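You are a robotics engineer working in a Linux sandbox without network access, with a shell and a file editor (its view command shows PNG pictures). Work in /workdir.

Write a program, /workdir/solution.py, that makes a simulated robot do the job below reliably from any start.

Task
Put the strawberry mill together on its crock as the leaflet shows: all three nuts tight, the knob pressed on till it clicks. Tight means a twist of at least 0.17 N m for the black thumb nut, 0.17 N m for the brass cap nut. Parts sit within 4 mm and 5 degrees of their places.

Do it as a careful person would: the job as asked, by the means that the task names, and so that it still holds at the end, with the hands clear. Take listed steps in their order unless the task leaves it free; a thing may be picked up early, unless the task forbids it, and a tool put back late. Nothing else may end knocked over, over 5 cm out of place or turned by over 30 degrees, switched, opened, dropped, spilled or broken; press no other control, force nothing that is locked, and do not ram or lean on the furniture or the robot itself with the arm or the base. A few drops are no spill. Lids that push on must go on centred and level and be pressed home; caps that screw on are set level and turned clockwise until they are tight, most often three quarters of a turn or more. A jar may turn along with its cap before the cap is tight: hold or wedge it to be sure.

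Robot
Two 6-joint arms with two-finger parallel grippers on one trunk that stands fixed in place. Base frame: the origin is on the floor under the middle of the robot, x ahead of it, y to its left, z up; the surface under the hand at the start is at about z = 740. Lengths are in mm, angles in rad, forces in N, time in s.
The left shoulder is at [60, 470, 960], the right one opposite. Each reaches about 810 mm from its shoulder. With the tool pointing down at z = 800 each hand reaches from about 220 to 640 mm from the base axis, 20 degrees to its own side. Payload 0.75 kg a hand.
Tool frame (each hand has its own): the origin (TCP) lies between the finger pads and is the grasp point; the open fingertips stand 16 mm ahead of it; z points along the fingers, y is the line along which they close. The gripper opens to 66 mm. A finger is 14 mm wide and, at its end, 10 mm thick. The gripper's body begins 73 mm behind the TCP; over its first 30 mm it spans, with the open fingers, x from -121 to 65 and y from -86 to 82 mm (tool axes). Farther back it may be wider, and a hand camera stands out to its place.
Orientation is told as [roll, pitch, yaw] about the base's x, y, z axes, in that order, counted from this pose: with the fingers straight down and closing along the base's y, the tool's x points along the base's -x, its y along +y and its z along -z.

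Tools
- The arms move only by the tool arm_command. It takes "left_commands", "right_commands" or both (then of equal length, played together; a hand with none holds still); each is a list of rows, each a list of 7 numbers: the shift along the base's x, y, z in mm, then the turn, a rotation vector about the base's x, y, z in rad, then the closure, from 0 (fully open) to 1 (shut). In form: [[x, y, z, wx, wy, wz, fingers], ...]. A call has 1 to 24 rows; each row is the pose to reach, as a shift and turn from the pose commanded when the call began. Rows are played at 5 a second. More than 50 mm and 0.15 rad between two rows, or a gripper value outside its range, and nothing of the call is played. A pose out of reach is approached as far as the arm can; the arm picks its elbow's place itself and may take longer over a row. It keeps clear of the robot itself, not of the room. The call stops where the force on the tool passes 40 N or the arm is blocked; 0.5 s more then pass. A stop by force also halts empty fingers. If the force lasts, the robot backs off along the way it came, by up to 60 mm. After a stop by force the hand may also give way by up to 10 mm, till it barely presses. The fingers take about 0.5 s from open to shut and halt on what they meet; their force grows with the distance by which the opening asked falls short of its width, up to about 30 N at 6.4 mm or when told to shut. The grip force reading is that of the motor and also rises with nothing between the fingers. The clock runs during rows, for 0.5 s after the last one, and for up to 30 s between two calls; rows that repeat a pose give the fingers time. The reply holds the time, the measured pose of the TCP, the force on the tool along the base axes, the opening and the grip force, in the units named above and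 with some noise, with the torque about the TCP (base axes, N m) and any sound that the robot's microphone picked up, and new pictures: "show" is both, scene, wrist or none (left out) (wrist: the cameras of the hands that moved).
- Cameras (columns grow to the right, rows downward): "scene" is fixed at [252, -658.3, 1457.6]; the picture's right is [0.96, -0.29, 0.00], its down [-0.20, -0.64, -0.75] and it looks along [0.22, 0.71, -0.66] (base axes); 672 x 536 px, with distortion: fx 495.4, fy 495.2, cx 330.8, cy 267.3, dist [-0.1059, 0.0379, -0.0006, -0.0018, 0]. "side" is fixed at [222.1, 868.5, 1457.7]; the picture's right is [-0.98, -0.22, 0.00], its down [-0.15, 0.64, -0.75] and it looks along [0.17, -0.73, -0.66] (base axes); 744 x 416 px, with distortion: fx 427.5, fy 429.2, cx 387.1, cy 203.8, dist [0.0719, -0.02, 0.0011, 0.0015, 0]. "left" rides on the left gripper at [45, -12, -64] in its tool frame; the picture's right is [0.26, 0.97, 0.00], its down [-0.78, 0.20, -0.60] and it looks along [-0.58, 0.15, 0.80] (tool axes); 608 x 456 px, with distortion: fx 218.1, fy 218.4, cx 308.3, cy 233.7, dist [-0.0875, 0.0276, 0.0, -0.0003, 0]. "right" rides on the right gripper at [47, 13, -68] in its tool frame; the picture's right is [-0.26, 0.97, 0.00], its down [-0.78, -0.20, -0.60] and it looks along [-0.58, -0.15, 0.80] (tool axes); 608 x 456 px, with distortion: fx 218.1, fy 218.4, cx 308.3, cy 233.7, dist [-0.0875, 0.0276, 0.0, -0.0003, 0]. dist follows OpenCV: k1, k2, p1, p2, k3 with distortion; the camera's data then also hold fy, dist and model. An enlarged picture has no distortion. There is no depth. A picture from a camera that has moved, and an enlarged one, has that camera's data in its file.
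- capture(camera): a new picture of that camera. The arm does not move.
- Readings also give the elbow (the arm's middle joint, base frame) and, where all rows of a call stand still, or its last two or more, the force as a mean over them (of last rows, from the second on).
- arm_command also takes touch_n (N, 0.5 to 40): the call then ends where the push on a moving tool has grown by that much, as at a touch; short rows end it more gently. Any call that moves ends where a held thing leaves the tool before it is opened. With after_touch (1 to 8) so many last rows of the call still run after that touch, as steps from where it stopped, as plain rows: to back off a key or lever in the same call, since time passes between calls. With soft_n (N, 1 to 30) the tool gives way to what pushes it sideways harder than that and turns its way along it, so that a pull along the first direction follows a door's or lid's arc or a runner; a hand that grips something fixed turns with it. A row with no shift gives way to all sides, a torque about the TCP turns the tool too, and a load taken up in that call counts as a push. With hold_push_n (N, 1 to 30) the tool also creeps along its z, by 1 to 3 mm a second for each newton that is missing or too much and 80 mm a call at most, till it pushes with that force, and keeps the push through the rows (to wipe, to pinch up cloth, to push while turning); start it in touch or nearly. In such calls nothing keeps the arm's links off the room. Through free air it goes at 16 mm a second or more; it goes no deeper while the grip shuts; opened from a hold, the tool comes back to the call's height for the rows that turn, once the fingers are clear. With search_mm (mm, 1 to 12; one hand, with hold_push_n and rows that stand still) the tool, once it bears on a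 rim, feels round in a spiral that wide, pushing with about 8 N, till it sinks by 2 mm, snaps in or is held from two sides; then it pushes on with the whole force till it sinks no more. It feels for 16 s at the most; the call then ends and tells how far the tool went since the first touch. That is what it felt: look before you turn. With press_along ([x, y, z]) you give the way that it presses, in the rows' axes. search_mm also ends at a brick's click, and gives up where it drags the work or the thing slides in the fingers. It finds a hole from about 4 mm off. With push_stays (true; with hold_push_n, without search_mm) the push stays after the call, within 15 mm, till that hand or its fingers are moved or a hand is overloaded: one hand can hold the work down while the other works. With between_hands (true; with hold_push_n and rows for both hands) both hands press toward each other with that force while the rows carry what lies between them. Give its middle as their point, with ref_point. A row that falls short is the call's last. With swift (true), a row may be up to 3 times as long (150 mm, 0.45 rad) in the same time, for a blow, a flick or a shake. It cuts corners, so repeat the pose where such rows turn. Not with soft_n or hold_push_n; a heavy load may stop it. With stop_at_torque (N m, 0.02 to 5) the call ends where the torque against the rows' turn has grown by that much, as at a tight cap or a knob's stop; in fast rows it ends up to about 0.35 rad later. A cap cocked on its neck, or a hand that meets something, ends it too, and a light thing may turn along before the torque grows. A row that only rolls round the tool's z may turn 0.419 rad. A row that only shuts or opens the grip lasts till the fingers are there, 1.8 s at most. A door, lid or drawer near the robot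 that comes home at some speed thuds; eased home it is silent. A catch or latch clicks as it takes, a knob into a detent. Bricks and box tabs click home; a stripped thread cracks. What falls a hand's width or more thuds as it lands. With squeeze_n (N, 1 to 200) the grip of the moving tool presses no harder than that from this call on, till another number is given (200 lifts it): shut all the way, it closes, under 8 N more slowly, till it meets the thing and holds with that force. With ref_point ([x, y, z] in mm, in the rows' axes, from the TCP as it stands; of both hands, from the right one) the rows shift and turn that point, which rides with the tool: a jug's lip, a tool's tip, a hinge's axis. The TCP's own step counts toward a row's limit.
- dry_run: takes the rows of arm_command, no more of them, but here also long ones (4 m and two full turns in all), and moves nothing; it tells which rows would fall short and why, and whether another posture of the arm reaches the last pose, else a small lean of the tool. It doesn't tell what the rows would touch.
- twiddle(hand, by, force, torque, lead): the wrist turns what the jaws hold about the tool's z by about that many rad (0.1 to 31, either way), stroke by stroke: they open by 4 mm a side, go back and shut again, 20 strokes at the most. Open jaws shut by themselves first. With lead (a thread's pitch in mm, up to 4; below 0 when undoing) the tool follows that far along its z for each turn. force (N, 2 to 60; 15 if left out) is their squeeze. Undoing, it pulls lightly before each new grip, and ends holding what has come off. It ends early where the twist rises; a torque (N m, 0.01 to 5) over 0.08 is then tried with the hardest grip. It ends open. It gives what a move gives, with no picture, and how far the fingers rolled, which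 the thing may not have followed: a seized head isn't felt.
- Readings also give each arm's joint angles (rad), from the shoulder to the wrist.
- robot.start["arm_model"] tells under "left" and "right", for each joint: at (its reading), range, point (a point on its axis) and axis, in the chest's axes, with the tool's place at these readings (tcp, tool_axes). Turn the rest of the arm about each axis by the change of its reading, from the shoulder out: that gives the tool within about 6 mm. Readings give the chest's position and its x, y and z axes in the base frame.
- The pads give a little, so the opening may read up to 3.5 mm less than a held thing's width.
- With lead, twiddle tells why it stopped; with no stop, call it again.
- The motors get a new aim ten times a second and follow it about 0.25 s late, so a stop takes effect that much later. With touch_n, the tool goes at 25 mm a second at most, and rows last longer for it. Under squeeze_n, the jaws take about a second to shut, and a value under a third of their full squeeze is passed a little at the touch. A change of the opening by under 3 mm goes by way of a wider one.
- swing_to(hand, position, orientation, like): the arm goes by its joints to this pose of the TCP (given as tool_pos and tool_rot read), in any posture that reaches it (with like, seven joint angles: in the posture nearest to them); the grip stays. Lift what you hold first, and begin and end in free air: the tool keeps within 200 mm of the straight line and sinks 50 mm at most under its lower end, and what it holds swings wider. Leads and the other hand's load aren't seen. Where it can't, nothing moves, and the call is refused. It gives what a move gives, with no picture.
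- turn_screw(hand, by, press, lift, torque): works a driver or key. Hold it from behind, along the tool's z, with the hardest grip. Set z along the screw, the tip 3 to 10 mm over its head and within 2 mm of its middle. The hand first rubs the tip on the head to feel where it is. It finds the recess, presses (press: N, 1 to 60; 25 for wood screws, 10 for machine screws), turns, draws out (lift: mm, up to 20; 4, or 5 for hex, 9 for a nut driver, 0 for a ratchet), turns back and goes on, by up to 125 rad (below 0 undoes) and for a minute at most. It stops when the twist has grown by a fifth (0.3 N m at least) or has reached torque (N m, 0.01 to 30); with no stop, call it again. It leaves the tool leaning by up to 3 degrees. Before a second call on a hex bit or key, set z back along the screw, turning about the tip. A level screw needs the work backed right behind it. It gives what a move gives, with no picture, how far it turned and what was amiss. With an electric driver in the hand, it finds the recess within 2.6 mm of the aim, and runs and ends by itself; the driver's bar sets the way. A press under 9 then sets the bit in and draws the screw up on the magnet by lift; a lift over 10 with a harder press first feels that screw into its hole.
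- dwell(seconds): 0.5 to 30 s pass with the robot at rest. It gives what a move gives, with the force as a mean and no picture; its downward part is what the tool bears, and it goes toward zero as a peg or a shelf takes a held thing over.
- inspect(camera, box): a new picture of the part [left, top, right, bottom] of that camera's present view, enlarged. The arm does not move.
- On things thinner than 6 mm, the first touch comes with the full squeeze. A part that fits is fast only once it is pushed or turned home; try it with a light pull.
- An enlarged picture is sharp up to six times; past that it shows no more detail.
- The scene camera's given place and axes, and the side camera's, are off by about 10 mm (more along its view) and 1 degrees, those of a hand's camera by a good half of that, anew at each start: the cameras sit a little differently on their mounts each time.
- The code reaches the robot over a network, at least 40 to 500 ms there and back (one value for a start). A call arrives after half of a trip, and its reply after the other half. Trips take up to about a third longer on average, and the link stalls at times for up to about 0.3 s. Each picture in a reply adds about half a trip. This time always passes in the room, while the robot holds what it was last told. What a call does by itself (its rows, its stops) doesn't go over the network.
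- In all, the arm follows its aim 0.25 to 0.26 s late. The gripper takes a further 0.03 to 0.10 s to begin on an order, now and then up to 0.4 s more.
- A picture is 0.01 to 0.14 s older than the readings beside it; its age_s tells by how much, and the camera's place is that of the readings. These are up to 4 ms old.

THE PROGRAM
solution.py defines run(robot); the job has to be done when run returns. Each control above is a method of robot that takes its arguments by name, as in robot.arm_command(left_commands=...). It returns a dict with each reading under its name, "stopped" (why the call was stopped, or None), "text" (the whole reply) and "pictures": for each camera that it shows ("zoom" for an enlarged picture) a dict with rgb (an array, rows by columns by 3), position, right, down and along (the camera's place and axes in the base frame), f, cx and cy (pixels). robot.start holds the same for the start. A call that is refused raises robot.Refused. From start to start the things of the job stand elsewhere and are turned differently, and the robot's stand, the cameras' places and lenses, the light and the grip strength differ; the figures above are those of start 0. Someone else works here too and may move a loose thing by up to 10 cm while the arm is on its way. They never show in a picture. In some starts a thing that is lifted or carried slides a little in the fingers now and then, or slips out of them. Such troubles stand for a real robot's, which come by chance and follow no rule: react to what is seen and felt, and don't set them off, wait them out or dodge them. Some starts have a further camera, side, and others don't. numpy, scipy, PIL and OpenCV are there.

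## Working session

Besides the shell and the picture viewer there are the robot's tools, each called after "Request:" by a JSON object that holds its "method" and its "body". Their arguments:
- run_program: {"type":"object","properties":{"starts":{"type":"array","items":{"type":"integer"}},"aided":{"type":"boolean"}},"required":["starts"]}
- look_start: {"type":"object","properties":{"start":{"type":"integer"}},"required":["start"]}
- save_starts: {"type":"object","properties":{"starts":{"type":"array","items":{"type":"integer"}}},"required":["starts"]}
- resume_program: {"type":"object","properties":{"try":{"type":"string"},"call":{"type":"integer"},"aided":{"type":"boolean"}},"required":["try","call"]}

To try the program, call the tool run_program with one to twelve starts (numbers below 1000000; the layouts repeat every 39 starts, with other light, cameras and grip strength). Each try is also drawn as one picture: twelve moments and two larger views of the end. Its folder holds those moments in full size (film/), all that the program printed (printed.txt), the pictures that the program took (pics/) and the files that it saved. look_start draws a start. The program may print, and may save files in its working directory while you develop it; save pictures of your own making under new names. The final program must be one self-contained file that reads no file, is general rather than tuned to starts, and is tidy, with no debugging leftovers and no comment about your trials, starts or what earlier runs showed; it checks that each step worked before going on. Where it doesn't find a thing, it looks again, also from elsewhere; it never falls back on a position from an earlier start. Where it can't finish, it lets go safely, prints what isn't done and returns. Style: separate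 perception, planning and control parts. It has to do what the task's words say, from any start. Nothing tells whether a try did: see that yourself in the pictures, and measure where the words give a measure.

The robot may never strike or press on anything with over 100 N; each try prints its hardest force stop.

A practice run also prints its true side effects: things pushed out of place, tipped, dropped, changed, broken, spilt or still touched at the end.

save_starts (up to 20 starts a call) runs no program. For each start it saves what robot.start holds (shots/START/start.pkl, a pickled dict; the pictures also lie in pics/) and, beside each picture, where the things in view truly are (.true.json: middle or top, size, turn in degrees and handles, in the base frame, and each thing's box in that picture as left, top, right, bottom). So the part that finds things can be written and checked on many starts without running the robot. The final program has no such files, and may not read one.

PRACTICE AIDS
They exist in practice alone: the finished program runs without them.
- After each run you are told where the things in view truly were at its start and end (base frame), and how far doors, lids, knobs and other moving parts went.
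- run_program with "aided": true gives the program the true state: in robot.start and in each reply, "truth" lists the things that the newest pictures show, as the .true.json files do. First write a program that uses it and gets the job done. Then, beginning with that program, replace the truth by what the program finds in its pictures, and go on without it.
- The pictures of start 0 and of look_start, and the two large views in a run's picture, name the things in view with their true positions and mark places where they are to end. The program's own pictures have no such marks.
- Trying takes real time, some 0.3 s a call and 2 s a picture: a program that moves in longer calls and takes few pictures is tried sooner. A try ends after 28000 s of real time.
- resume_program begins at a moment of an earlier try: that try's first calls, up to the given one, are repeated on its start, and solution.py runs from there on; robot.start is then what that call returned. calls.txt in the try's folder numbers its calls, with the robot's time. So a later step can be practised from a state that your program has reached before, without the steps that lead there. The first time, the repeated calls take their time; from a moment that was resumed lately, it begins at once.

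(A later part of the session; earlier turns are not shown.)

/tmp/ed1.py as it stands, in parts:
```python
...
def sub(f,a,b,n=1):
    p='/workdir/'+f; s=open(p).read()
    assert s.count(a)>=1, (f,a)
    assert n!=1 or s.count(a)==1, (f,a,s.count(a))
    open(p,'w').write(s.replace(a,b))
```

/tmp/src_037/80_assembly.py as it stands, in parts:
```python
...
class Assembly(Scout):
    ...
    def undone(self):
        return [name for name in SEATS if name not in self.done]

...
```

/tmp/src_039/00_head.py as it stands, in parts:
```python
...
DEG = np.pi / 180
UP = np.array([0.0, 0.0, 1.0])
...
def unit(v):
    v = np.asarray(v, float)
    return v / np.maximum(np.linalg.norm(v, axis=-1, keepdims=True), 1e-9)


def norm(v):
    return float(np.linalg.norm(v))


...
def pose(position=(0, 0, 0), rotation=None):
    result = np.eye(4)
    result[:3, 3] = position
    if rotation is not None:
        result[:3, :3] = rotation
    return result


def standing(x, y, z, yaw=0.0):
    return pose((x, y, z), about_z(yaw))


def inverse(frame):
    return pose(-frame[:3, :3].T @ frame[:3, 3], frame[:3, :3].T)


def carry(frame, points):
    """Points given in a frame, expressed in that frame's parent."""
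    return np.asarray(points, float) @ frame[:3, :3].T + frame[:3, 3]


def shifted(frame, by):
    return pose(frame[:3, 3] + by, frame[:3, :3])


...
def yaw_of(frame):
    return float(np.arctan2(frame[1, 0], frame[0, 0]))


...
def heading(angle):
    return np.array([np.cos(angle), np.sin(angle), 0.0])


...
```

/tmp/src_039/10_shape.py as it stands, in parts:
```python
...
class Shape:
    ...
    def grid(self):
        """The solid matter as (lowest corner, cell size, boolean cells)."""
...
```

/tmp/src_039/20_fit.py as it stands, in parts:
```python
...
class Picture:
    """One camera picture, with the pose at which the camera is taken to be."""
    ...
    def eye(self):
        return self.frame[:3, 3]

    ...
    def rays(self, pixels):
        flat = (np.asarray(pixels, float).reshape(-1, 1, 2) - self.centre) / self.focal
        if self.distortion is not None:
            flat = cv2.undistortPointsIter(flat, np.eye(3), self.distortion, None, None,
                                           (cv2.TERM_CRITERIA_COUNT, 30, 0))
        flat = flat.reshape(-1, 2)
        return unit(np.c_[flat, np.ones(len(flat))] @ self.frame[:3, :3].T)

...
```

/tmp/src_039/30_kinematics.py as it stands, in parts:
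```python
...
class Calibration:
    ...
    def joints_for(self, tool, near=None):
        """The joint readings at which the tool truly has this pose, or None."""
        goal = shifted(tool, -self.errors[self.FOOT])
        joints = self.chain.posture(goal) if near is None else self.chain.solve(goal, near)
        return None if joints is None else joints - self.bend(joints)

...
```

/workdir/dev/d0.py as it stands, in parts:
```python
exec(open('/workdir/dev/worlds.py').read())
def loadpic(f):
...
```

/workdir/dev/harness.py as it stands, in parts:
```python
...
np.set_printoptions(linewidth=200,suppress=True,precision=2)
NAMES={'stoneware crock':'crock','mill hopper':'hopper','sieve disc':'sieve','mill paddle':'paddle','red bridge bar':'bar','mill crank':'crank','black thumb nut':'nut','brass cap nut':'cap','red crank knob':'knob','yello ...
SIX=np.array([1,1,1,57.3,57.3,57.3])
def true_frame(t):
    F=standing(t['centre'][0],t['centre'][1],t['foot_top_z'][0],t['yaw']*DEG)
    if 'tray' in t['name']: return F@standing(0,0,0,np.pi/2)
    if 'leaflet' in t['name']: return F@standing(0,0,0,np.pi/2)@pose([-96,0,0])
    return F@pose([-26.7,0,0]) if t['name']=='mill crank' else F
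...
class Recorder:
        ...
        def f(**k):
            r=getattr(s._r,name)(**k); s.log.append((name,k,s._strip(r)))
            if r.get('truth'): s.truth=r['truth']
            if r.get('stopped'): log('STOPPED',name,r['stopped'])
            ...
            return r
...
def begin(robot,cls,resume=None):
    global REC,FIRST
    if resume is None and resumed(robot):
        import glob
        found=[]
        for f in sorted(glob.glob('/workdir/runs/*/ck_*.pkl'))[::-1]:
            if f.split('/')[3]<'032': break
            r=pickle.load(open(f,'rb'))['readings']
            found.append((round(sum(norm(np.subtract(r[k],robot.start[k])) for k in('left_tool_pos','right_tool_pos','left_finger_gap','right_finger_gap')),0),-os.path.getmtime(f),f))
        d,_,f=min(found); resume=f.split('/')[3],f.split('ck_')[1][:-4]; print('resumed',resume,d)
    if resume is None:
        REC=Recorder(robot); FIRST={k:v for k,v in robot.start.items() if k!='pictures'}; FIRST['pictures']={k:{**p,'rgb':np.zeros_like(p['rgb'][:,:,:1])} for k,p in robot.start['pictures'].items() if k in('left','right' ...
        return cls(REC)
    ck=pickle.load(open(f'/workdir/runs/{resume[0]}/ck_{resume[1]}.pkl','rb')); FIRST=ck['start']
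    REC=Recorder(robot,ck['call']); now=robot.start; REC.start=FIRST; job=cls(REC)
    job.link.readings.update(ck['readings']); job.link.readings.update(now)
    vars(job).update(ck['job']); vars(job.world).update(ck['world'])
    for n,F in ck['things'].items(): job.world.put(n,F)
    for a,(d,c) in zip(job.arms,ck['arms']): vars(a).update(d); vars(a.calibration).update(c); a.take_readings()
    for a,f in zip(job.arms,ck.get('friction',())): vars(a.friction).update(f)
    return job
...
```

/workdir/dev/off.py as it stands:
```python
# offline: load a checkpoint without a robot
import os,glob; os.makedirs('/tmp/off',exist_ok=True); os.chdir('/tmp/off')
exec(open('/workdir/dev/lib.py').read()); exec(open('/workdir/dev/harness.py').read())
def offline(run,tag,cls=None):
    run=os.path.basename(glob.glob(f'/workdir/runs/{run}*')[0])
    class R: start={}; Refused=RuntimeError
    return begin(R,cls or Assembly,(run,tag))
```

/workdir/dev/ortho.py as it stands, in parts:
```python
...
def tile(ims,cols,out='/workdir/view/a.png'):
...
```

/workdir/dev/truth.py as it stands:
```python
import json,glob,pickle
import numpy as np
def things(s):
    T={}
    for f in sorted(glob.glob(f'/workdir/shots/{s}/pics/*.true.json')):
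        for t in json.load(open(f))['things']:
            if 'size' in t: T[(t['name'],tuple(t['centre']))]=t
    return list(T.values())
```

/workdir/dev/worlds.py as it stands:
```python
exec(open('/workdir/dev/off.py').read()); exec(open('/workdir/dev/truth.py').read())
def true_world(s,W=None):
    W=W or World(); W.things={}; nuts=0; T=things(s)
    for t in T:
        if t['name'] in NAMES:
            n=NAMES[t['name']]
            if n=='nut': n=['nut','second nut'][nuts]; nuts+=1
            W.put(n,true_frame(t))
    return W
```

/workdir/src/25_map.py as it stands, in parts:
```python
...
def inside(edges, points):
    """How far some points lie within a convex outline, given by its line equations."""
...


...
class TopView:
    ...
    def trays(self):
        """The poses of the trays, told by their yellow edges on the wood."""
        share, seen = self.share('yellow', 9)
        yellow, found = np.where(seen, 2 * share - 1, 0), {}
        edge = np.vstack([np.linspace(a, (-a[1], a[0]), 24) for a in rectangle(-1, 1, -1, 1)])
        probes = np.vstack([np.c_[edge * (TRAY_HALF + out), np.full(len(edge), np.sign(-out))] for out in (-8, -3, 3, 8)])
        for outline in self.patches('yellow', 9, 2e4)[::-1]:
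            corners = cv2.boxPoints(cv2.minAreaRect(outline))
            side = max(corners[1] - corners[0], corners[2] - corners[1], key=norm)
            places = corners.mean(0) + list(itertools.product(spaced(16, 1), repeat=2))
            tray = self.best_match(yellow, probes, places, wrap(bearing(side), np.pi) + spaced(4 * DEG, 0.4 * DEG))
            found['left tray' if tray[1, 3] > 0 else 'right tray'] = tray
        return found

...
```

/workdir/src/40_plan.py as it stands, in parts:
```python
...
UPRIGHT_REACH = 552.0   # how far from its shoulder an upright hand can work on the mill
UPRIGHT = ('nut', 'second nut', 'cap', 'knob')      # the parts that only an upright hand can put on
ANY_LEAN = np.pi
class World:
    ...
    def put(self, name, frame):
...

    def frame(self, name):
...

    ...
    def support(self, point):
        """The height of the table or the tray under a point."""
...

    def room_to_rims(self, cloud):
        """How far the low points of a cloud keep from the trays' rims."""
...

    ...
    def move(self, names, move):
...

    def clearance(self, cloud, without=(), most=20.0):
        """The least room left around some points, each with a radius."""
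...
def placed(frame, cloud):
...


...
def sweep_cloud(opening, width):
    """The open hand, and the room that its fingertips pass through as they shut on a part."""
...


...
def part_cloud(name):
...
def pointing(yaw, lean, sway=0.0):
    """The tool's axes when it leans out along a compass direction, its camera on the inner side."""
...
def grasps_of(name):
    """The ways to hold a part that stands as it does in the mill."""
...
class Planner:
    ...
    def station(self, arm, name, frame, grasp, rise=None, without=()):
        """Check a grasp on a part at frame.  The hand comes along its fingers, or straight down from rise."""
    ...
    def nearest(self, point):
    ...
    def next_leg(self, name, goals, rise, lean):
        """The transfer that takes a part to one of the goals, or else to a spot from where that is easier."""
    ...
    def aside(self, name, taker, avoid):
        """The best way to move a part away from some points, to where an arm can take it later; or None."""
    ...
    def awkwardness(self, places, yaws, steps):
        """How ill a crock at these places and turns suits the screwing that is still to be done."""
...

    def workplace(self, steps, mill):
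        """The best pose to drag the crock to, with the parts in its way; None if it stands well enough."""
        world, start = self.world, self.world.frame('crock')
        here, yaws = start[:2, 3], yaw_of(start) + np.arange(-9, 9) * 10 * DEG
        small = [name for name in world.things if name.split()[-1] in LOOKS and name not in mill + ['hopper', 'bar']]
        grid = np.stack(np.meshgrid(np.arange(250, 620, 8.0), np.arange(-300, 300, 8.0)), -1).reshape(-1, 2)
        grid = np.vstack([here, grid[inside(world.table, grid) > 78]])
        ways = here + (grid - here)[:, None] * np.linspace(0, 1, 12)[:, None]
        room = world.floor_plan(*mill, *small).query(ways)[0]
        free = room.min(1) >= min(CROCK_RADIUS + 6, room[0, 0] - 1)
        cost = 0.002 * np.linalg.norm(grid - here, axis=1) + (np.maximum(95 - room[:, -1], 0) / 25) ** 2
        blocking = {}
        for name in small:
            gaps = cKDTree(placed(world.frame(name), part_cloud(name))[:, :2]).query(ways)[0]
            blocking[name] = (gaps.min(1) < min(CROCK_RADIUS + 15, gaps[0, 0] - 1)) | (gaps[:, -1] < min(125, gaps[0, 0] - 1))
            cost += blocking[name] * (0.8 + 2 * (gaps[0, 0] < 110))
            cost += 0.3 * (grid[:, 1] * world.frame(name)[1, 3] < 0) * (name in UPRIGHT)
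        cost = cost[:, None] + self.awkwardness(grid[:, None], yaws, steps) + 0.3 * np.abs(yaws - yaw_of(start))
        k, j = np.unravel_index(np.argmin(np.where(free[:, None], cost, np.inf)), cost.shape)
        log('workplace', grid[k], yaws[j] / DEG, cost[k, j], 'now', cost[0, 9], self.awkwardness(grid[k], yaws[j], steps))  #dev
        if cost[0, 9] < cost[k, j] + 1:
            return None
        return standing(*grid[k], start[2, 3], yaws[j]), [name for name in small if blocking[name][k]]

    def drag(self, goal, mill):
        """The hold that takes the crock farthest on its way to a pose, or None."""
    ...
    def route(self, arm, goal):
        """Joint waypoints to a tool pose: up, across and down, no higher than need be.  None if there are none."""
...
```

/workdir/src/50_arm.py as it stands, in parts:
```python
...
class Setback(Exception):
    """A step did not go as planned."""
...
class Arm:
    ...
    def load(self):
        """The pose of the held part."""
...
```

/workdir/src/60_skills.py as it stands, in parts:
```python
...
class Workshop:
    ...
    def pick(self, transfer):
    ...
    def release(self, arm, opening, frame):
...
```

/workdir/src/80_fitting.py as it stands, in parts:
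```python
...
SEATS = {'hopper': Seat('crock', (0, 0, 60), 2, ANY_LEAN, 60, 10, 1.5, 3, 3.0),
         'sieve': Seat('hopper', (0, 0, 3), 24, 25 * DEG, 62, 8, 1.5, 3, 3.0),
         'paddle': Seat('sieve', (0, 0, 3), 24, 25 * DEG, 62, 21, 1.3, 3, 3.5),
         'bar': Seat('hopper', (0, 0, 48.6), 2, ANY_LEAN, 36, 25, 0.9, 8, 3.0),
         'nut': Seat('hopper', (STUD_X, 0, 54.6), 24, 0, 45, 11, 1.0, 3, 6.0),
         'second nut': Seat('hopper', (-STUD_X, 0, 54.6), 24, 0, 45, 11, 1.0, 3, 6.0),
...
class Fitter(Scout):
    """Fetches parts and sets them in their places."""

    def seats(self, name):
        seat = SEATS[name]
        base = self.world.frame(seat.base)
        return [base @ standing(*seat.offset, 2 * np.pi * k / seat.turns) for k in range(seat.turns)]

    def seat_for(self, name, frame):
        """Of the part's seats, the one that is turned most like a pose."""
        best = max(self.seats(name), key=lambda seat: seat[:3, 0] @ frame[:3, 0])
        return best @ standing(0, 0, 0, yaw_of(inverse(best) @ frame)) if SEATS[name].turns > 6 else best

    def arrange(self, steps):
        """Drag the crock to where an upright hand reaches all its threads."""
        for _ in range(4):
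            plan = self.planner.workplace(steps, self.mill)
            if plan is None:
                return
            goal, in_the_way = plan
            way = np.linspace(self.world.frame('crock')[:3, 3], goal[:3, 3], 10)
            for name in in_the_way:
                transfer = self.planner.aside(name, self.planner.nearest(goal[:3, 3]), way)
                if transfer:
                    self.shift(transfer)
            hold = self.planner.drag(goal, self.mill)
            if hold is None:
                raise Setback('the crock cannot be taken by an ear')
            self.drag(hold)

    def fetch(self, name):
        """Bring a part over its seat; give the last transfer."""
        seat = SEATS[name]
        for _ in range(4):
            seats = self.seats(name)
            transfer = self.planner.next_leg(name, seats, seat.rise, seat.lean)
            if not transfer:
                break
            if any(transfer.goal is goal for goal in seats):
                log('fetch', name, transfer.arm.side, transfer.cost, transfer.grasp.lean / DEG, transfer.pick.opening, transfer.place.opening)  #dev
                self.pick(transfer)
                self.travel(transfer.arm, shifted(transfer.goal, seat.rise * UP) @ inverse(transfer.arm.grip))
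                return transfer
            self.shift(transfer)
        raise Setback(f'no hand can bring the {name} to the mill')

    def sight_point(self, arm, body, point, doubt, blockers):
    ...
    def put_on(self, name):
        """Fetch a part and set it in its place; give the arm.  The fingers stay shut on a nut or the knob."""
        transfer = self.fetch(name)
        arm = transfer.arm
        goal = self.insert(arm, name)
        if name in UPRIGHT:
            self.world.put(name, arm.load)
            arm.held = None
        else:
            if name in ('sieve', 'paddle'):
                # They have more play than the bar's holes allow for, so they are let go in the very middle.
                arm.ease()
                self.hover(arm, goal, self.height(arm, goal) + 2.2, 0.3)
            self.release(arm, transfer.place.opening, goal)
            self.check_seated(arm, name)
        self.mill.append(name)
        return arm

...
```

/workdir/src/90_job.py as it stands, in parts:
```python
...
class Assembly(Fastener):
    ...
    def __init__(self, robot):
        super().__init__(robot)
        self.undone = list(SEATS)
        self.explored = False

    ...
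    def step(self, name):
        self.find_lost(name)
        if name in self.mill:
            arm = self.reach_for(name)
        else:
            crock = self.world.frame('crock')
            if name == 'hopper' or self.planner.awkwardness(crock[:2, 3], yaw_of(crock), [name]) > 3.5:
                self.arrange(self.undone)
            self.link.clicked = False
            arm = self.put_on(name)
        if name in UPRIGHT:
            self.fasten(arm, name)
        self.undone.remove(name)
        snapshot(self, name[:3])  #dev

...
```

```bash
cd /workdir; cat > dev/p2.py <<'E'
exec(open('/workdir/dev/worlds.py').read())
job=offline('039_start4','hop'); W=job.world; PL=job.planner
for A in job.arms: A.calibration.errors[:]=0
def log(*a): pass
ORDER=list(SEATS)
def at(A,tool): A.joints=A.calibration.joints_for(tool)
def rest(A):
    o=0.1*np.sign(A.shoulder[1]); at(A,pose(A.shoulder + 260 * heading(o) + 50 * UP, pointing(o, 0.1)))
def play(T,rise):
    A=T.arm; rest(A); bad=''
    job.link.readings[A.side+'_finger_gap']=T.pick.opening
    if PL.route(A,T.pick.above) is None: bad+='!in'
    F=W.things.pop(T.name).frame; at(A,shifted(T.pick.tool,25*UP)); A.held=T.name; A.grip=inverse(T.grasp.tool); job.link.readings[A.side+'_finger_gap']=T.grasp.width
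    if PL.route(A,shifted(T.goal,rise*UP)@T.grasp.tool) is None: bad+='!out'
    A.held=None; W.put(T.name,T.goal)
    return f'{A.side[0]}{T.grasp.lean/DEG:.0f}/{T.cost:.1f}{bad}'
def arrange(steps):
    out=''
    for k in range(4):
        r=PL.workplace(steps,job.mill)
        if r is None: break
        G,blk=r; out+=f' ->{G[:2,3].round()}'
        for n in blk:
            T=PL.aside(n,PL.nearest(G[:3,3]),np.linspace(W.frame('crock')[:3,3],G[:3,3],10))
            out+=f'[{n} {T and play(T,25)}]'
        T=PL.drag(G,job.mill)
        if T is None: out+=' !NODRAG'; break
        W.move(job.mill,T.goal@inverse(W.frame('crock')))
    return out
for s in map(int,sys.argv[1:]):
    true_world(s,W); t=time.process_time(); job.mill=['crock']
    if 'right tray' not in W.things: print(s,'no tray'); continue
    fx=W.frame('right tray')[0,3]-210; W.table=np.array([[-1,0,fx],[0,-1,W.frame('right tray')[1,3]-200],[0,1,-800.],[1,0,-1000]])
    out=f'{s}'
    for k,n in enumerate(ORDER):
        if n not in W.things: out+=f' | {n} ?'; W.put(n,job.seats(n)[0]); job.mill.append(n); continue
        C=W.frame('crock')
        if n=='hopper' or PL.awkwardness(C[:2,3],yaw_of(C),[n])>3.5: out+=arrange(ORDER[k:])
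        out+=f' | {n[:3]}'
        for _ in range(4):
            S=job.seats(n); T=PL.next_leg(n,S,SEATS[n].rise,SEATS[n].lean)
            if not T: out+=' !NONE'; W.put(n,S[0]); break
            done=any(T.goal is g for g in S); out+=' '+play(T,SEATS[n].rise if done else 25)
            if done: break
        else: out+=' !LOOP'; W.put(n,S[0])
        job.mill.append(n)
        if n=='cap':
            A=PL.nearest(W.frame('cap')[:3,3]); bar=W.frame('bar'); y=yaw_of(bar)+np.pi*(bar[:3,0]@(A.shoulder-bar[:3,3])<0); W.put('crank',standing(*W.frame('crank')[:3,3],y))
    print(out,'t%.0f'%(time.process_time()-t),flush=True)
E
export OMP_NUM_THREADS=1 OPENBLAS_NUM_THREADS=1; (timeout 560 python dev/p2.py 10 11 12 13 15 16 17 18 5 7 > /tmp/p2a.txt 2>&1 &  timeout 560 python dev/p2.py 19 20 21 22 23 24 25 26 27 9 > /tmp/p2b.txt 2>&1; wait); cat /tmp/p2a.txt /tmp/p2b.txt
```

```text
10 ->[ 466. -116.][crank r0/3.0][nut r0/0.1] | hop l45/2.3 | sie l12/0.2 r24/2.5 | pad l12/0.2 r12/0.6 | bar r12/0.2 ->[ 466. -116.] | nut r0/0.1 r0/0.1 r0/0.1 r0/0.1 !LOOP ->[ 466. -116.] | sec r0/0.1 r0/0.1 r0/0.1 r0/0.1 !LOOP | cra r0/0.1 | cap r0/0.2 | kno !NONE t28
11 ->[378. 196.] | hop l0/0.1 | sie l0/0.1 | pad l0/0.1 | bar r0/0.1 l-12/1.2 | nut r12/0.2 l0/0.1 | sec r24/5.6 l0/0.1 | cra r43/4.9 l12/0.6 | cap r12/0.3 l0/0.1 | kno l0/0.1 t14
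12 ->[346. 180.] | hop l0/0.2 | sie l24/0.8 | pad l0/0.1 | bar r0/0.2 l12/0.4 | nut r0/0.2 l0/0.1 | sec r24/1.0 l0/0.1 | cra r0/2.7 l0/0.1 | cap r0/0.1 l0/0.1 | kno r0/0.2 l0/0.1 t16
13 ->[330. 156.] | hop l0/0.2 | sie l0/0.1 | pad l0/0.1 | bar r0/0.2 l24/0.7 | nut r0/0.1 l0/0.1 | sec r0/0.2 l0/0.1 | cra r-12/0.4 l0/0.2 | cap r12/4.1 l0/0.1 | kno r0/0.1 l0/0.1 t13
15 ->[314. -68.] | hop l12/0.2 | sie l12/0.6 | pad l12/0.4 | bar r0/0.3 | nut r24/1.1 r0/0.1 | sec r0/0.1 | cra r0/11.4 r0/0.1 | cap r0/0.2 | kno r12/0.5 r0/0.1 t20
16 ->[ 426. -148.][knob r0/0.1] | hop l35/1.8 | sie l12/0.3 r12/0.5 | pad l12/0.2 r12/0.2 | bar r0/0.1 | nut r0/0.1 | sec r0/0.2 | cra r-24/1.4 | cap r24/0.8 r0/0.1 | kno r0/0.1 t14
17 ->[426. 212.][paddle l0/0.1] | hop l12/0.2 | sie l0/0.1 | pad l0/0.1 | bar r0/0.2 l12/0.7 | nut r12/0.5 l0/0.1 | sec r12/0.5 l0/0.1 | cra r12/0.5 l12/0.2 | cap r35/1.4 l0/0.1 | kno r12/0.9 l0/0.1 t12
18 ->[362. 188.] | hop l0/0.1 | sie l0/0.2 | pad l0/0.1 | bar r0/0.6 l12/0.9 | nut r0/0.1 l0/0.1 | sec r12/0.3 l0/0.1 | cra r0/2.8 l0/0.1 | cap r0/0.1 l0/0.1 | kno r0/0.1 l0/0.1 t19
5 ->[362. 196.] | hop l0/0.2 | sie l0/0.1 | pad l0/0.1 | bar r0/0.2 l0/0.1 | nut r12/0.2 l0/0.1 | sec r12/1.3 l0/0.1 | cra r12/2.7 l0/0.1 | cap r0/0.3 l0/0.1 | kno l0/1.4 t13
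7 ->[426. 220.][paddle l0/0.1] | hop l0/0.2 | sie l0/0.1 | pad l0/0.1 | bar r12/0.3 l12/0.4 | nut r12/0.6 l0/0.1 | sec r35/2.1 l0/0.1 | cra l45/3.6 l0/0.1 | cap r12/0.7 l0/0.1 | kno r12/0.8 l0/0.1 t14
19 ->[362. 164.] | hop l0/0.1 | sie l0/0.1 | pad l24/1.1 | bar r0/0.5 l12/0.5 | nut r0/0.2 l0/0.1 | sec r0/0.1 l0/0.1 | cra r12/3.0 l0/0.1 | cap r0/0.1 l0/0.1 | kno r0/0.1 l0/0.1 t22
20 ->[ 426. -148.] | hop l35/1.7 | sie l12/0.3 r12/0.5 | pad l12/0.2 r12/0.2 | bar r0/0.1 | nut r0/0.1 | sec r0/1.3 | cra r24/3.6 r0/0.1 | cap r0/0.2 | kno r43/2.7 r0/0.1 t26
21 ->[330. 108.] | hop l0/0.1 | sie l12/0.2 | pad l0/0.1 | bar r35/2.3 | nut r0/0.2 l0/0.3 | sec r0/0.2 l0/0.3 | cra r12/1.2 | cap r24/2.8 l0/0.3 | kno r0/0.2 l0/0.3 t12
22 ->[346. 180.] | hop l0/0.2 | sie l0/0.2 | pad l0/0.1 | bar r0/0.1 l0/0.2 | nut r0/0.1 l0/0.1 | sec r0/0.1 l0/0.1 | cra r35/1.8 | cap r12/1.0 l0/0.1 | kno r0/0.1 l0/0.1 t11
23 ->[410. 212.] | hop l0/0.2 | sie l0/0.1 | pad l0/0.1 | bar r0/0.6 l0/0.4 | nut r24/4.9 l0/0.1 | sec r0/0.3 l0/0.1 | cra r0/0.3 l0/0.1 | cap r12/0.9 l0/0.1 | kno r0/0.3 l0/0.1 t14
24 no tray
25 ->[ 378. -100.][cap r0/0.1][knob r0/0.1] | hop l24/0.6 | sie l24/1.2 | pad r24/0.6 | bar r0/0.2 | nut r0/1.5 | sec r0/0.2 | cra r24/3.1 r0/0.1 | cap r0/0.1 | kno r0/0.1 t13
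26 ->[378. 156.] | hop l0/0.1 | sie l0/0.1 | pad l0/0.1 | bar r0/0.1 l12/0.6 | nut l0/0.4 | sec r12/0.4 l0/1.0 | cra r0/4.7 l12/0.2 | cap r12/0.2 l0/1.0 | kno r12/0.4 l0/1.0 t39
27 ->[330. -92.] | hop l12/0.3 | sie l24/0.9 | pad l24/0.9 | bar r0/0.2 | nut r0/0.2 | sec r0/0.1 | cra r43/4.8 r0/0.1 | cap r0/0.1 | kno r0/0.1 t11
9 ->[362. 148.] | hop l0/0.1 | sie l0/0.1 | pad l43/2.1 l0/0.1 | bar r0/0.2 l24/0.8 | nut r12/0.2 l0/0.1 | sec r0/0.1 l0/0.1 | cra r0/1.2 l12/0.4 | cap r12/0.6 l0/0.1 | kno r0/0.1 l0/0.1 t13
```

```bash
cd /workdir; cat > /tmp/a3.py <<'E'
exec(open('/workdir/dev/worlds.py').read())
job=offline('039_start4','hop'); W=job.world; PL=job.planner
for A in job.arms: A.calibration.errors[:]=0
ims=[]
for s in (15,11,26,27,10):
    true_world(s,W); F=W.frame('crank'); print(s,'crank',F[:3,3],[ (t['tilt'],t['foot_top_z']) for t in things(s) if 'mill crank'==t['name']],'in tray',carry(inverse(W.frame('right tray')),F[:3,3]),(yaw_of(F)-yaw_of(W.frame('right tray')))/DEG)
    A=job.arms[1]; R=[]
    for g in grasps_of('crank'):
        st=PL.station(A,'crank',F,g)
        if st:
            cloud=placed(st.tool,sweep_cloud(st.opening,g.width))
            R.append((round(g.cost+st.cost,1),round(g.lean/DEG),g.width,st.opening,round(W.clearance(cloud+(0,0,4,0),['crank'],5),1),round(W.room_to_rims(cloud),1)))
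    print(sorted(R)[:3])
    im=np.full((560,600,3),255,np.uint8)
    for n,b in W.things.items():
        P=carry(b.frame,b.shape.cloud(3.0)); P=P[P[:,2]>747]
        for x,y,z in P: 
            u,v=int((600-y)/2*1.0),int((950-x)/2*1.0)
            if 0<=u<600 and 0<=v<560: im[v,u]=(0,0,0) if 'tray' in n or n=='leaflet' else (0,0,255)
    cv2.putText(im,str(s),(5,20),0,.7,(0,0,0)); ims.append(im[100:420])
tile(ims[1:],2)
E
python /tmp/a3.py
```

```text
15 crank [ 625.93 -258.14  738.  ] [(20, [738.0, 785.0])] in tray [193.05  28.62  -2.  ] 126.0
[(np.float64(11.3), 0, 8, 30, np.float64(0.7), np.float64(0.4)), (np.float64(12.1), 0, 8, 30, np.float64(0.8), np.float64(-1.6)), (np.float64(12.2), 24, 8, 22, np.float64(0.9), np.float64(-3.4))]
11 crank [650.44 -80.04 740.  ] [(0, [740.0, 766.0])] in tray [131.28 191.13   0.  ] 133.00000000000003
[]
26 crank [ 370.7 -373.   743. ] [(16, [743.0, 786.0])] in tray [-134.3  -68.     3. ] -116.00000000000001
[(np.float64(4.7), 0, 8, 30, np.float64(4.3), np.float64(2.1)), (np.float64(5.2), 12, 8, 30, np.float64(4.6), np.float64(2.1)), (np.float64(5.3), 0, 8, 30, 5, np.float64(0.7))]
27 crank [ 616.75 -107.5   740.  ] [(0, [740.0, 766.0])] in tray [161.75 197.5    0.  ] 83.0
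[(np.float64(4.3), 35, 8, 30, 5, np.float64(95.5)), (np.float64(4.9), 35, 8, 30, 5, np.float64(95.5)), (np.float64(5.8), 50, 8, 30, 5, np.float64(28.4))]
10 crank [ 604.63 -187.86  739.  ] [(41, [739.0, 775.0])] in tray [  7.28 135.29  -1.  ] 177.0
[(np.float64(2.9), 0, 8, 30, 5, np.float64(10.1)), (np.float64(3.0), 0, 8, 30, 5, np.float64(13.6)), (np.float64(3.1), 0, 8, 22, 5, np.float64(10.5))]
```

View /workdir/view/a.png

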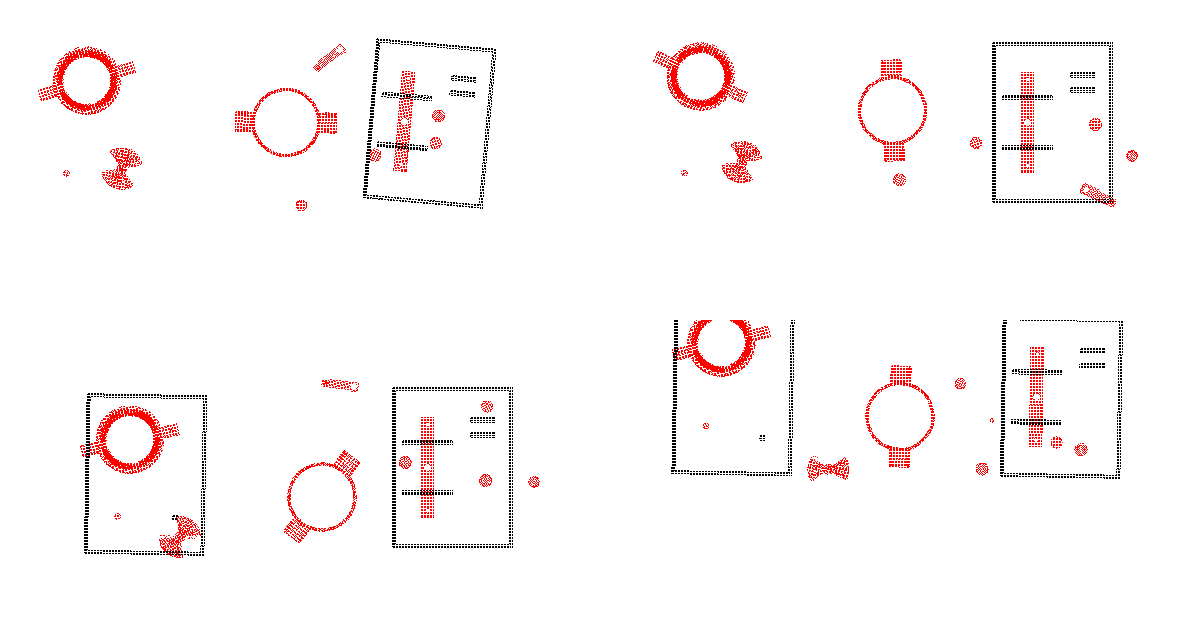

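```bash
cd /workdir; cat > /tmp/a4.py <<'E'
exec(open('/workdir/dev/worlds.py').read())
for r in sorted(glob.glob('/workdir/runs/03[1-9]*/ck_cal.pkl')+glob.glob('/workdir/runs/039*/ck_hop.pkl')):
    ck=pickle.load(open(r,'rb')); E=ck['world']['table']; s=int(r.split('start')[1].split('/')[0])
    xs=np.arange(100,600.); f=lambda y:xs[inside(E,np.c_[xs,0*xs+y])>0].min()
    T=[t for t in things(s) if 'crank tray' in t['name']]
    print(s,'front',f(-150),f(0),f(150),'tray',T and T[0]['centre'])
for s in range(28):
    T={t['name']:t for t in things(s)}
    print(s,[T[n]['centre'][:2] for n in ('yellow crank tray','yellow hopper tray','stoneware crock') if n in T],end=' | ')
E
python /tmp/a4.py
```

```text
Traceback (most recent call last):
  File "/tmp/a4.py", line 6, in <module>
    print(s,'front',f(-150),f(0),f(150),'tray',T and T[0]['centre'])
                    ~^^^^^^
  File "/tmp/a4.py", line 4, in <lambda>
    xs=np.arange(100,600.); f=lambda y:xs[inside(E,np.c_[xs,0*xs+y])>0].min()
                                          ~~~~~~^^^^^^^^^^^^^^^^^^^^
  File "<string>", line 844, in inside
TypeError: 'NoneType' object is not subscriptable
```

View /workdir/shots/10/pics/000_scene.png

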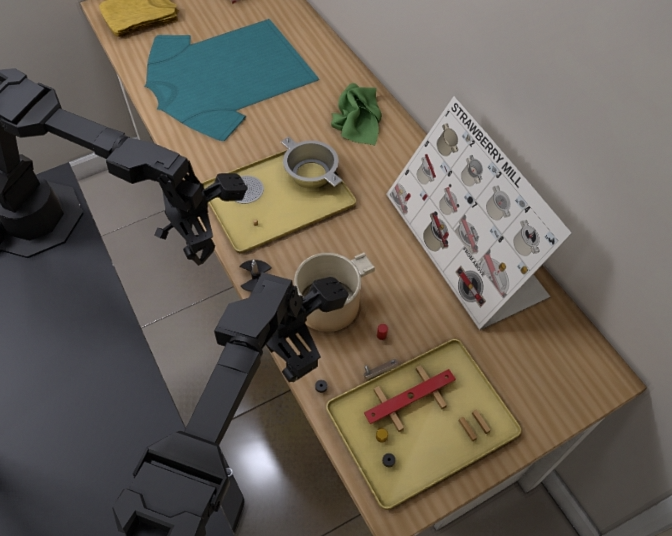

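```bash
cd /workdir; cat > /tmp/a4.py <<'E'
exec(open('/workdir/dev/worlds.py').read())
print([ (t['name'],t['centre'],t.get('size')) for t in things(10) if t['name'] not in NAMES])
for r in sorted(glob.glob('/workdir/runs/039*/ck_hop.pkl')+glob.glob('/workdir/runs/037*/ck_hop.pkl')):
    ck=pickle.load(open(r,'rb')); E=ck['world']['table']; s=int(r.split('start')[1].split('/')[0])
    xs=np.arange(100,600.); f=lambda y:xs[inside(E,np.c_[xs,0*xs+y])>0].min()
    T=[t for t in things(s) if 'crank tray' in t['name']]
    print(s,'front',f(-150),f(0),f(150),'tray',T and (T[0]['centre'],T[0]['yaw']))
for s in range(28):
    T={t['name']:t for t in things(s)}
    print(s,[[int(v) for v in T[n]['centre'][:2]] for n in ('yellow crank tray','yellow hopper tray','stoneware crock','mill leaflet') if n in T])
E
python /tmp/a4.py
```

```text
[]
0 front 243.0 243.0 243.0 tray ([433.0, -263.0, 748.0], -91.0)
14 front 320.0 318.0 316.0 tray ([555.0, -355.0, 748.0], -90.0)
3 front 251.0 251.0 251.0 tray ([455.0, -305.0, 748.0], -90.0)
1 front 299.0 298.0 299.0 tray ([505.0, -305.0, 748.0], -90.0)
2 front 248.0 249.0 251.0 tray ([442.0, -135.0, 748.0], -88.0)
4 front 252.0 251.0 250.0 tray ([455.0, -255.0, 748.0], -90.0)
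5 front 248.0 249.0 250.0 tray ([459.0, -216.0, 748.0], -90.0)
6 front 303.0 302.0 301.0 tray ([505.0, -355.0, 748.0], -90.0)
7 front 337.0 336.0 334.0 tray ([555.0, -255.0, 748.0], -90.0)
8 front 321.0 322.0 323.0 tray ([555.0, -355.0, 748.0], -90.0)
9 front 303.0 301.0 301.0 tray ([487.0, -290.0, 748.0], -85.0)
0 [[433, -263], [459, 405], [507, 45]]
1 [[505, -305], [498, 319], [573, 48]]
2 [[442, -135], [446, 481], [545, 156]]
3 [[455, -305], [432, 352], [402, -48]]
4 [[455, -255], [456, 433], [504, 98]]
5 [[459, -216], [454, 478], [421, 132], [749, 82]]
6 [[505, -355], [489, 263], [505, -32]]
7 [[555, -255], [472, 14]]
8 [[555, -355], [551, 294], [548, -36]]
9 [[487, -290], [502, 375], [424, 68]]
10 [[595, -323], [600, 334], [557, 0]]
11 [[503, -259], [505, 28]]
12 [[455, -205], [449, 463], [369, 162], [755, 72]]
13 [[455, -305], [462, 383], [493, 13], [739, 15]]
14 [[555, -355], [548, 292], [556, -97]]
15 [[432, -280], [455, 325], [365, -41]]
16 [[555, -355], [534, 240], [608, -47]]
17 [[555, -305], [546, 35]]
18 [[440, -182], [430, 160]]
19 [[487, -248], [463, 19]]
20 [[555, -355], [557, 242], [556, -18]]
21 [[455, -205], [374, 60]]
22 [[437, -223], [456, 424], [458, 56]]
23 [[505, -205], [517, 172]]
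24 [[558, 298], [480, 36]]
25 [[505, -305], [504, 313], [559, -9]]
26 [[505, -305], [529, 15]]
27 [[455, -305], [441, 309], [396, -44]]
```

```bash
cd /workdir; cat > /tmp/a5.py <<'E'
src=open('/workdir/dev/p2.py').read().split('for s in map')[0]; exec(src)
d=json.load(open('/workdir/shots/10/pics/000_scene.json')); d['rgb']=np.zeros((536,672,3)); P=Picture(d)
for px in ((372,533),(320,402),(240,258),(132,95)):
    r=P.rays(px)[0]; print(px,P.eye+r*(740-P.eye[2])/r[2])
for front in (385,415,425):
    true_world(10,W); job.mill=['crock']; W.table=np.array([[-1,0,front],[0,-1,-520],[0,1,-800.],[1,0,-1000]])
    print(front,arrange(ORDER)); C=W.frame('crock'); sh=np.array([a.shoulder[:2] for a in job.arms]); d=lambda p:np.linalg.norm(p-sh,axis=1).min().round()
    print(C[:3,3],yaw_of(C)/DEG,d(C[:2,3]),d(carry(C,(86,0,0))[:2]),d(carry(C,(-86,0,0))[:2]),PL.awkwardness(C[:2,3],yaw_of(C),ORDER))
A=job.arms[1]; print(A.shoulder)
for z in (876,921,900,960):
    print(z,max(r for r in range(400,620) if A.calibration.joints_for(pose((*(A.shoulder+r*heading(0.7))[:2],z),pointing(0.7,0))) is not None))
E
python /tmp/a5.py
```

```text
(372, 533) [ 391.59 -469.21  740.  ]
(320, 402) [ 428.4  -205.54  740.  ]
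(240, 258) [432.62 180.76 740.  ]
(132, 95) [394.35 812.81 740.  ]
385  ->[ 466. -116.][crank r0/3.0][nut r0/0.1]
[ 466. -116.  740.] -1.0 539.0 605.0 478.0 4.945640618657128
415  ->[498. 140.][paddle l0/0.1]
[498. 140. 740.] -1.0 548.0 620.0 481.0 5.359815509254001
425  ->[506. 140.][paddle l0/0.1]
[506. 140. 740.] -1.0 555.0 627.0 487.0 7.034536845748523
[  60.29 -470.28  959.9 ]
876 584
921 573
900 579
960 561
```

```bash
cd /workdir; cat > /tmp/a5.py <<'E'
src=open('/workdir/dev/p2.py').read().split('for s in map')[0]; exec(src)
log=print
sh=np.array([a.shoulder[:2] for a in job.arms]); d=lambda p:np.linalg.norm(p-sh,axis=1).min().round()
def show():
    C=W.frame('crock'); print(C[:3,3],yaw_of(C)/DEG,d(C[:2,3]),d(carry(C,(86,0,0))[:2]),d(carry(C,(-86,0,0))[:2]),PL.awkwardness(C[:2,3],yaw_of(C),ORDER))
for front in (400,):
    true_world(10,W); job.mill=['crock']; W.table=np.array([[-1,0,front],[0,-1,-520],[0,1,-800.],[1,0,-1000]])
    print(front,arrange(ORDER)); show()
    for n in ORDER[:4]: W.put(n,job.seats(n)[0]); job.mill.append(n)
    print(arrange(ORDER[4:])); show()
    print(arrange(ORDER[5:])); show()
    print(arrange(ORDER[7:])); show()
    print(arrange(ORDER[8:])); show()
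E
python /tmp/a5.py
```

```text
workplace [ 482. -116.] -1.0 7.497547126263919 now 89.0748962473244 5.477412527552911
workplace [ 482. -116.] -1.0 5.621279140424077 now 5.621279140424077 5.477412527552905
400  ->[ 482. -116.][crank r0/3.0][nut r0/0.1]
[ 482. -116.  740.] -1.0 551.0 618.0 489.0 5.477412527552905
workplace [ 482. -116.] -91.0 6.558874196701464 now 41.31349450437954 5.943768685791823
workplace [ 482. -116.] -100.99999999999999 5.6996001606477735 now 6.087635298662992 5.503373670216774
 ->[ 482. -116.]
[ 482. -116.  740.] -90.99999999999999 551.0 499.0 611.0 5.943768685791823
workplace [ 482. -116.] -10.99999999999999 2.2049230746675224 now 37.22895630666263 1.6421774413177144
workplace [ 482. -116.] -0.9999999999999902 1.6736390179839056 now 1.7860440541888856 1.4774125275529109
 ->[ 482. -116.]
[ 482. -116.  740.] -10.99999999999999 551.0 609.0 501.0 5.642177441317721
workplace [ 482. -116.] -0.9999999999999902 1.6736390179839056 now 1.7361156646590106 1.4774125275529109

[ 482. -116.  740.] -10.99999999999999 551.0 609.0 501.0 5.642177441317721
workplace [ 482. -116.] -10.99999999999999 1.6212791404240756 now 1.6212791404240756 1.4774125275529109

[ 482. -116.  740.] -10.99999999999999 551.0 609.0 501.0 5.642177441317721
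```

```bash
cd /workdir; cat > /tmp/e.py <<'E'
exec(open('/tmp/ed1.py').read())
P='src/40_plan.py'
sub(P,'''    def workplace(self, steps, mill):
        """The best pose to drag the crock to, with the parts in its way; None if it stands well enough."""
''','''    def workplace(self, steps, mill, clear_of=None):
        """The best pose to drag the crock to, with the parts in its way; None if it stands well enough.

        With clear_of, what counts most is that a hand can get at that part.
        """
''')
sub(P,'''        cost = cost[:, None] + self.awkwardness(grid[:, None], yaws, steps) + 0.3 * np.abs(yaws - yaw_of(start))
''','''        awkwardness = self.awkwardness(grid[:, None], yaws, steps)
        if clear_of:
            part = world.frame(clear_of)[:3, 3]
            approach = np.linspace(part, part + 130 * unit(self.nearest(part).shoulder - part), 8)[:, :2]
            cost += (np.maximum(210 - cKDTree(approach).query(grid)[0], 0) / 25) ** 2 + 50 * blocking.get(clear_of, 0)
            awkwardness = np.minimum(awkwardness, 6)
        cost = cost[:, None] + awkwardness + 0.3 * np.abs(yaws - yaw_of(start))
''')
T='src/80_fitting.py'
sub(T,'''    def arrange(self, steps):
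        """Drag the crock to where an upright hand reaches all its threads."""
        for _ in range(4):
            plan = self.planner.workplace(steps, self.mill)
''','''    def arrange(self, clear_of=None):
        """Drag the crock to where an upright hand reaches all its threads, or else out of a part's way."""
        for _ in range(4):
            plan = self.planner.workplace(self.undone, self.mill, clear_of)
''')
sub(T,'''    def fetch(self, name):
        """Bring a part over its seat; give the last transfer."""
        seat = SEATS[name]
        for _ in range(4):
            seats = self.seats(name)
            transfer = self.planner.next_leg(name, seats, seat.rise, seat.lean)
            if not transfer:
                break
            if any(''','''    def free(self, name):
        """Drag the mill away from a part that it hems in, and move that part into the open."""
        before = self.world.frame('crock')[:3, 3]
        self.arrange(name)
        way = np.linspace(before, self.world.frame('crock')[:3, 3], 10)
        transfer = self.planner.aside(name, self.planner.nearest(before), way)
        if transfer:
            self.shift(transfer)
        self.arrange()

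    def fetch(self, name):
        """Bring a part over its seat; give the last transfer."""
        seat = SEATS[name]
        for _ in range(4):
            seats = self.seats(name)
            transfer = self.planner.next_leg(name, seats, seat.rise, seat.lean)
            if not transfer:
                self.free(name)
            elif any(''')
sub(T,'''                return transfer
            self.shift(transfer)
''','''                return transfer
            else:
                self.shift(transfer)
''')
sub(T,'''    """Fetches parts and sets them in their places."""

''','''    """Fetches parts and sets them in their places."""

    def __init__(self, robot):
        super().__init__(robot)
        self.undone = list(SEATS)

''')
sub(T,"self.release(arm, transfer.place.opening, goal)","self.release(arm, transfer.place.opening, self.seats(name)[0] if name == 'hopper' else goal)")
J='src/90_job.py'
sub(J,"        self.undone = list(SEATS)\n","")
sub(J,"self.arrange(self.undone)","self.arrange()")
E
python /tmp/e.py; dev/build.sh dev/harness.py dev/main.py
cat > dev/p2.py <<'E'
exec(open('/workdir/dev/worlds.py').read())
job=offline('039_start4','hop'); W=job.world; PL=job.planner
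for A in job.arms: A.calibration.errors[:]=0
def log(*a): pass
ORDER=list(SEATS); OUT=[]
def at(A,tool): A.joints=A.calibration.joints_for(tool)
def rest(A):
    o=0.1*np.sign(A.shoulder[1]); at(A,pose(A.shoulder + 260 * heading(o) + 50 * UP, pointing(o, 0.1)))
def pick(T):
    A=T.arm; rest(A); job.link.readings[A.side+'_finger_gap']=T.pick.opening
    OUT.append(f'{T.name[:3]}:{A.side[0]}{T.grasp.lean/DEG:.0f}/{T.cost:.1f}'+'!in'*(PL.route(A,T.pick.above) is None))
    W.things.pop(T.name); at(A,shifted(T.pick.tool,25*UP)); A.held=T.name; A.grip=inverse(T.grasp.tool); job.link.readings[A.side+'_finger_gap']=T.grasp.width
def travel(A,goal):
    if PL.route(A,goal) is None: OUT.append('!out')
def shift(T): pick(T); travel(T.arm,shifted(T.goal,25*UP)@T.grasp.tool); T.arm.held=None; W.put(T.name,T.goal)
def drag(T): W.move(job.mill,T.goal@inverse(W.frame('crock'))); OUT.append(f'->{T.goal[:2,3].round().astype(int).tolist()}{yaw_of(T.goal)/DEG:.0f}')
job.pick,job.travel,job.shift,job.drag=pick,travel,shift,drag
def layout(s,meddle=None):
    true_world(s,W); t=time.process_time(); job.mill=['crock']; job.undone=list(ORDER); OUT.clear()
    if 'right tray' not in W.things: return
    x=W.frame('right tray')[0,3]; fx=250 if x<470 else 300 if x<520 else 335 if x<570 else 400
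    W.table=np.array([[-1,0,fx],[0,-1,W.frame('right tray')[1,3]-200],[0,1,-800.],[1,0,-1000]])
    for n in ORDER:
        C=W.frame('crock'); OUT.append('|')
        try:
            if n not in W.things: raise Setback('unseen')
            if n=='hopper' or PL.awkwardness(C[:2,3],yaw_of(C),[n])>3.5: job.arrange()
            if meddle: meddle(n)
            T=job.fetch(n); T.arm.held=None; W.put(n,job.seats(n)[0] if n=='hopper' else T.goal)
        except Setback as e: OUT.append(f'!!{n} {e}'); W.put(n,job.seats(n)[0])
        job.mill.append(n); job.undone.remove(n)
        if n=='cap':
            A=PL.nearest(W.frame('cap')[:3,3]); bar=W.frame('bar'); y=yaw_of(bar)+np.pi*(bar[:3,0]@(A.shoulder-bar[:3,3])<0); W.put('crank',standing(*W.frame('crank')[:3,3],y))
    print(s,*OUT,'t%.0f'%(time.process_time()-t),flush=True)
rng=np.random.default_rng(int(os.environ.get('SEED',0)))
def beside_mill(n):
    if n in ('second nut','crank','knob','paddle'):
        for _ in range(200):
            p=W.frame('crock')[:3,3]+rng.uniform(85,140)*heading(rng.uniform(-1.6,1.6)); F=standing(*p[:2],W.support(p),rng.uniform(0,6.3))
            if W.clearance(placed(shifted(F,6*UP),part_cloud(n)),[n])>5.5: W.put(n,F); return
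for s in sys.argv[1:]: layout(int(s.rstrip('m')),beside_mill if 'm' in s else None)
E
export OMP_NUM_THREADS=1 OPENBLAS_NUM_THREADS=1; (timeout 560 python dev/p2.py 10 16m 20m 25m  > /tmp/p2a.txt 2>&1 &  timeout 560 python dev/p2.py 1m 2m 12m 23m 8m > /tmp/p2b.txt 2>&1; wait); cat /tmp/p2a.txt /tmp/p2b.txt
```

```text
2927 solution.py
10 | cra:r0/3.0 nut:r0/0.1 ->[482, -116]-1 hop:l45/2.3 | sie:l12/0.3 sie:r24/2.3 | pad:l12/0.2 pad:r12/0.7 | bar:r12/0.2 | ->[482, -116]-91 nut:r0/0.1 | ->[482, -116]-11 sec:r0/0.1 | cra:r0/0.1 | cap:r0/0.4 | ->[482, 132]-11 kno:r24/1.2 kno:r12/0.2 kno:l24/0.9 kno:l0/0.1 t35
16 | kno:r0/0.1 ->[418, -148]163 hop:l35/1.7 | sie:l12/0.3 sie:r12/0.5 | pad:r12/1.1 !out | bar:r0/0.1 | nut:r0/0.1 | ->[618, -156]163 sec:r12/0.7 ->[426, -140]73 sec:r0/0.1 | cra:r-12/1.3 | cap:r24/0.8 cap:r0/0.1 | ->[482, -156]73 ->[618, -156]73 kno:r12/0.3 ->[426, -140]73 kno:r0/0.1 t75
20 | ->[418, -148]165 hop:l35/1.6 | sie:l12/0.3 sie:r12/0.5 | pad:l43/3.2 pad:r12/0.2 | bar:r0/0.1 | nut:r0/0.1 | sec:r35/1.9 sec:r0/0.1 | ->[418, 52]165 cra:r-12/0.9 ->[418, -95]173 cra:r0/0.2 | cap:r0/0.2 | kno:l24/0.7 kno:r12/1.0 kno:r0/0.1 t110
25 | cap:r0/0.1 kno:r0/0.1 ->[386, -100]-18 hop:l24/0.7 | sie:l24/1.3 | pad:l24/1.3 | bar:r0/0.2 | nut:r0/1.8 | sec:r35/1.7 sec:r0/0.1 | cra:l12/2.7 cra:r24/0.6 | cap:r0/0.1 | kno:l12/0.2 kno:r0/1.2 t15
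1 | pad:r0/0.1 nut:r0/7.7 ->[386, -100]-13 hop:l24/0.9 | sie:l24/1.3 | pad:l24/1.3 | bar:r0/0.2 | nut:r0/0.2 | sec:l12/0.4 sec:r0/1.3 | cra:r0/0.3 | cap:r24/1.1 cap:r0/0.1 | ->[410, -108]-13 ->[610, -108]-13 kno:r12/0.4 ->[386, -92]-13 kno:r0/0.1 t52
2 | pad:l0/0.1 ->[394, 220]115 hop:l0/0.1 | sie:l0/0.1 | pad:l0/0.1 | bar:r12/0.6 bar:l0/0.4 | nut:r0/0.1 nut:l0/0.1 | sec:l12/0.6 sec:l0/0.2 | cra:l-24/0.8 | cap:l0/0.7 | kno:l12/0.9 kno:l0/0.1 t13
12 | ->[346, 180]-62 hop:l0/0.2 | sie:l24/0.8 | pad:l0/0.2 | bar:r0/0.2 bar:l12/0.4 | nut:r0/0.2 nut:l0/0.1 | sec:l50/5.4 sec:l0/0.2 | cra:l-24/0.5 | cap:r0/0.1 cap:l0/0.1 | ->[514, 260]-62 kno:l0/0.1 kno:l0/0.2 t66
23 | ->[410, 212]18 hop:l0/0.2 | sie:l0/0.1 | pad:l0/0.2 | bar:r12/0.3 bar:l0/0.2 | nut:r24/4.9 nut:l0/0.1 | sec:l24/2.2 sec:l0/0.2 | cra:l12/4.1 cra:l0/0.1 | cap:r12/0.9 cap:l0/0.1 | kno:l24/1.5 kno:l0/0.2 t46
8 | ->[418, -148]-19 hop:l35/1.8 | sie:l12/0.3 sie:r12/0.5 | pad:r24/1.2 !out | bar:r0/0.1 | nut:r0/0.1 | ->[418, 92]-19 sec:r12/0.3 sec:r0/0.1 sec:l24/1.0 sec:l0/0.1 | cra:r24/1.2 | cap:r0/0.2 cap:l12/1.0 cap:l0/0.1 | kno:l12/0.6 kno:l0/0.1 t62
```

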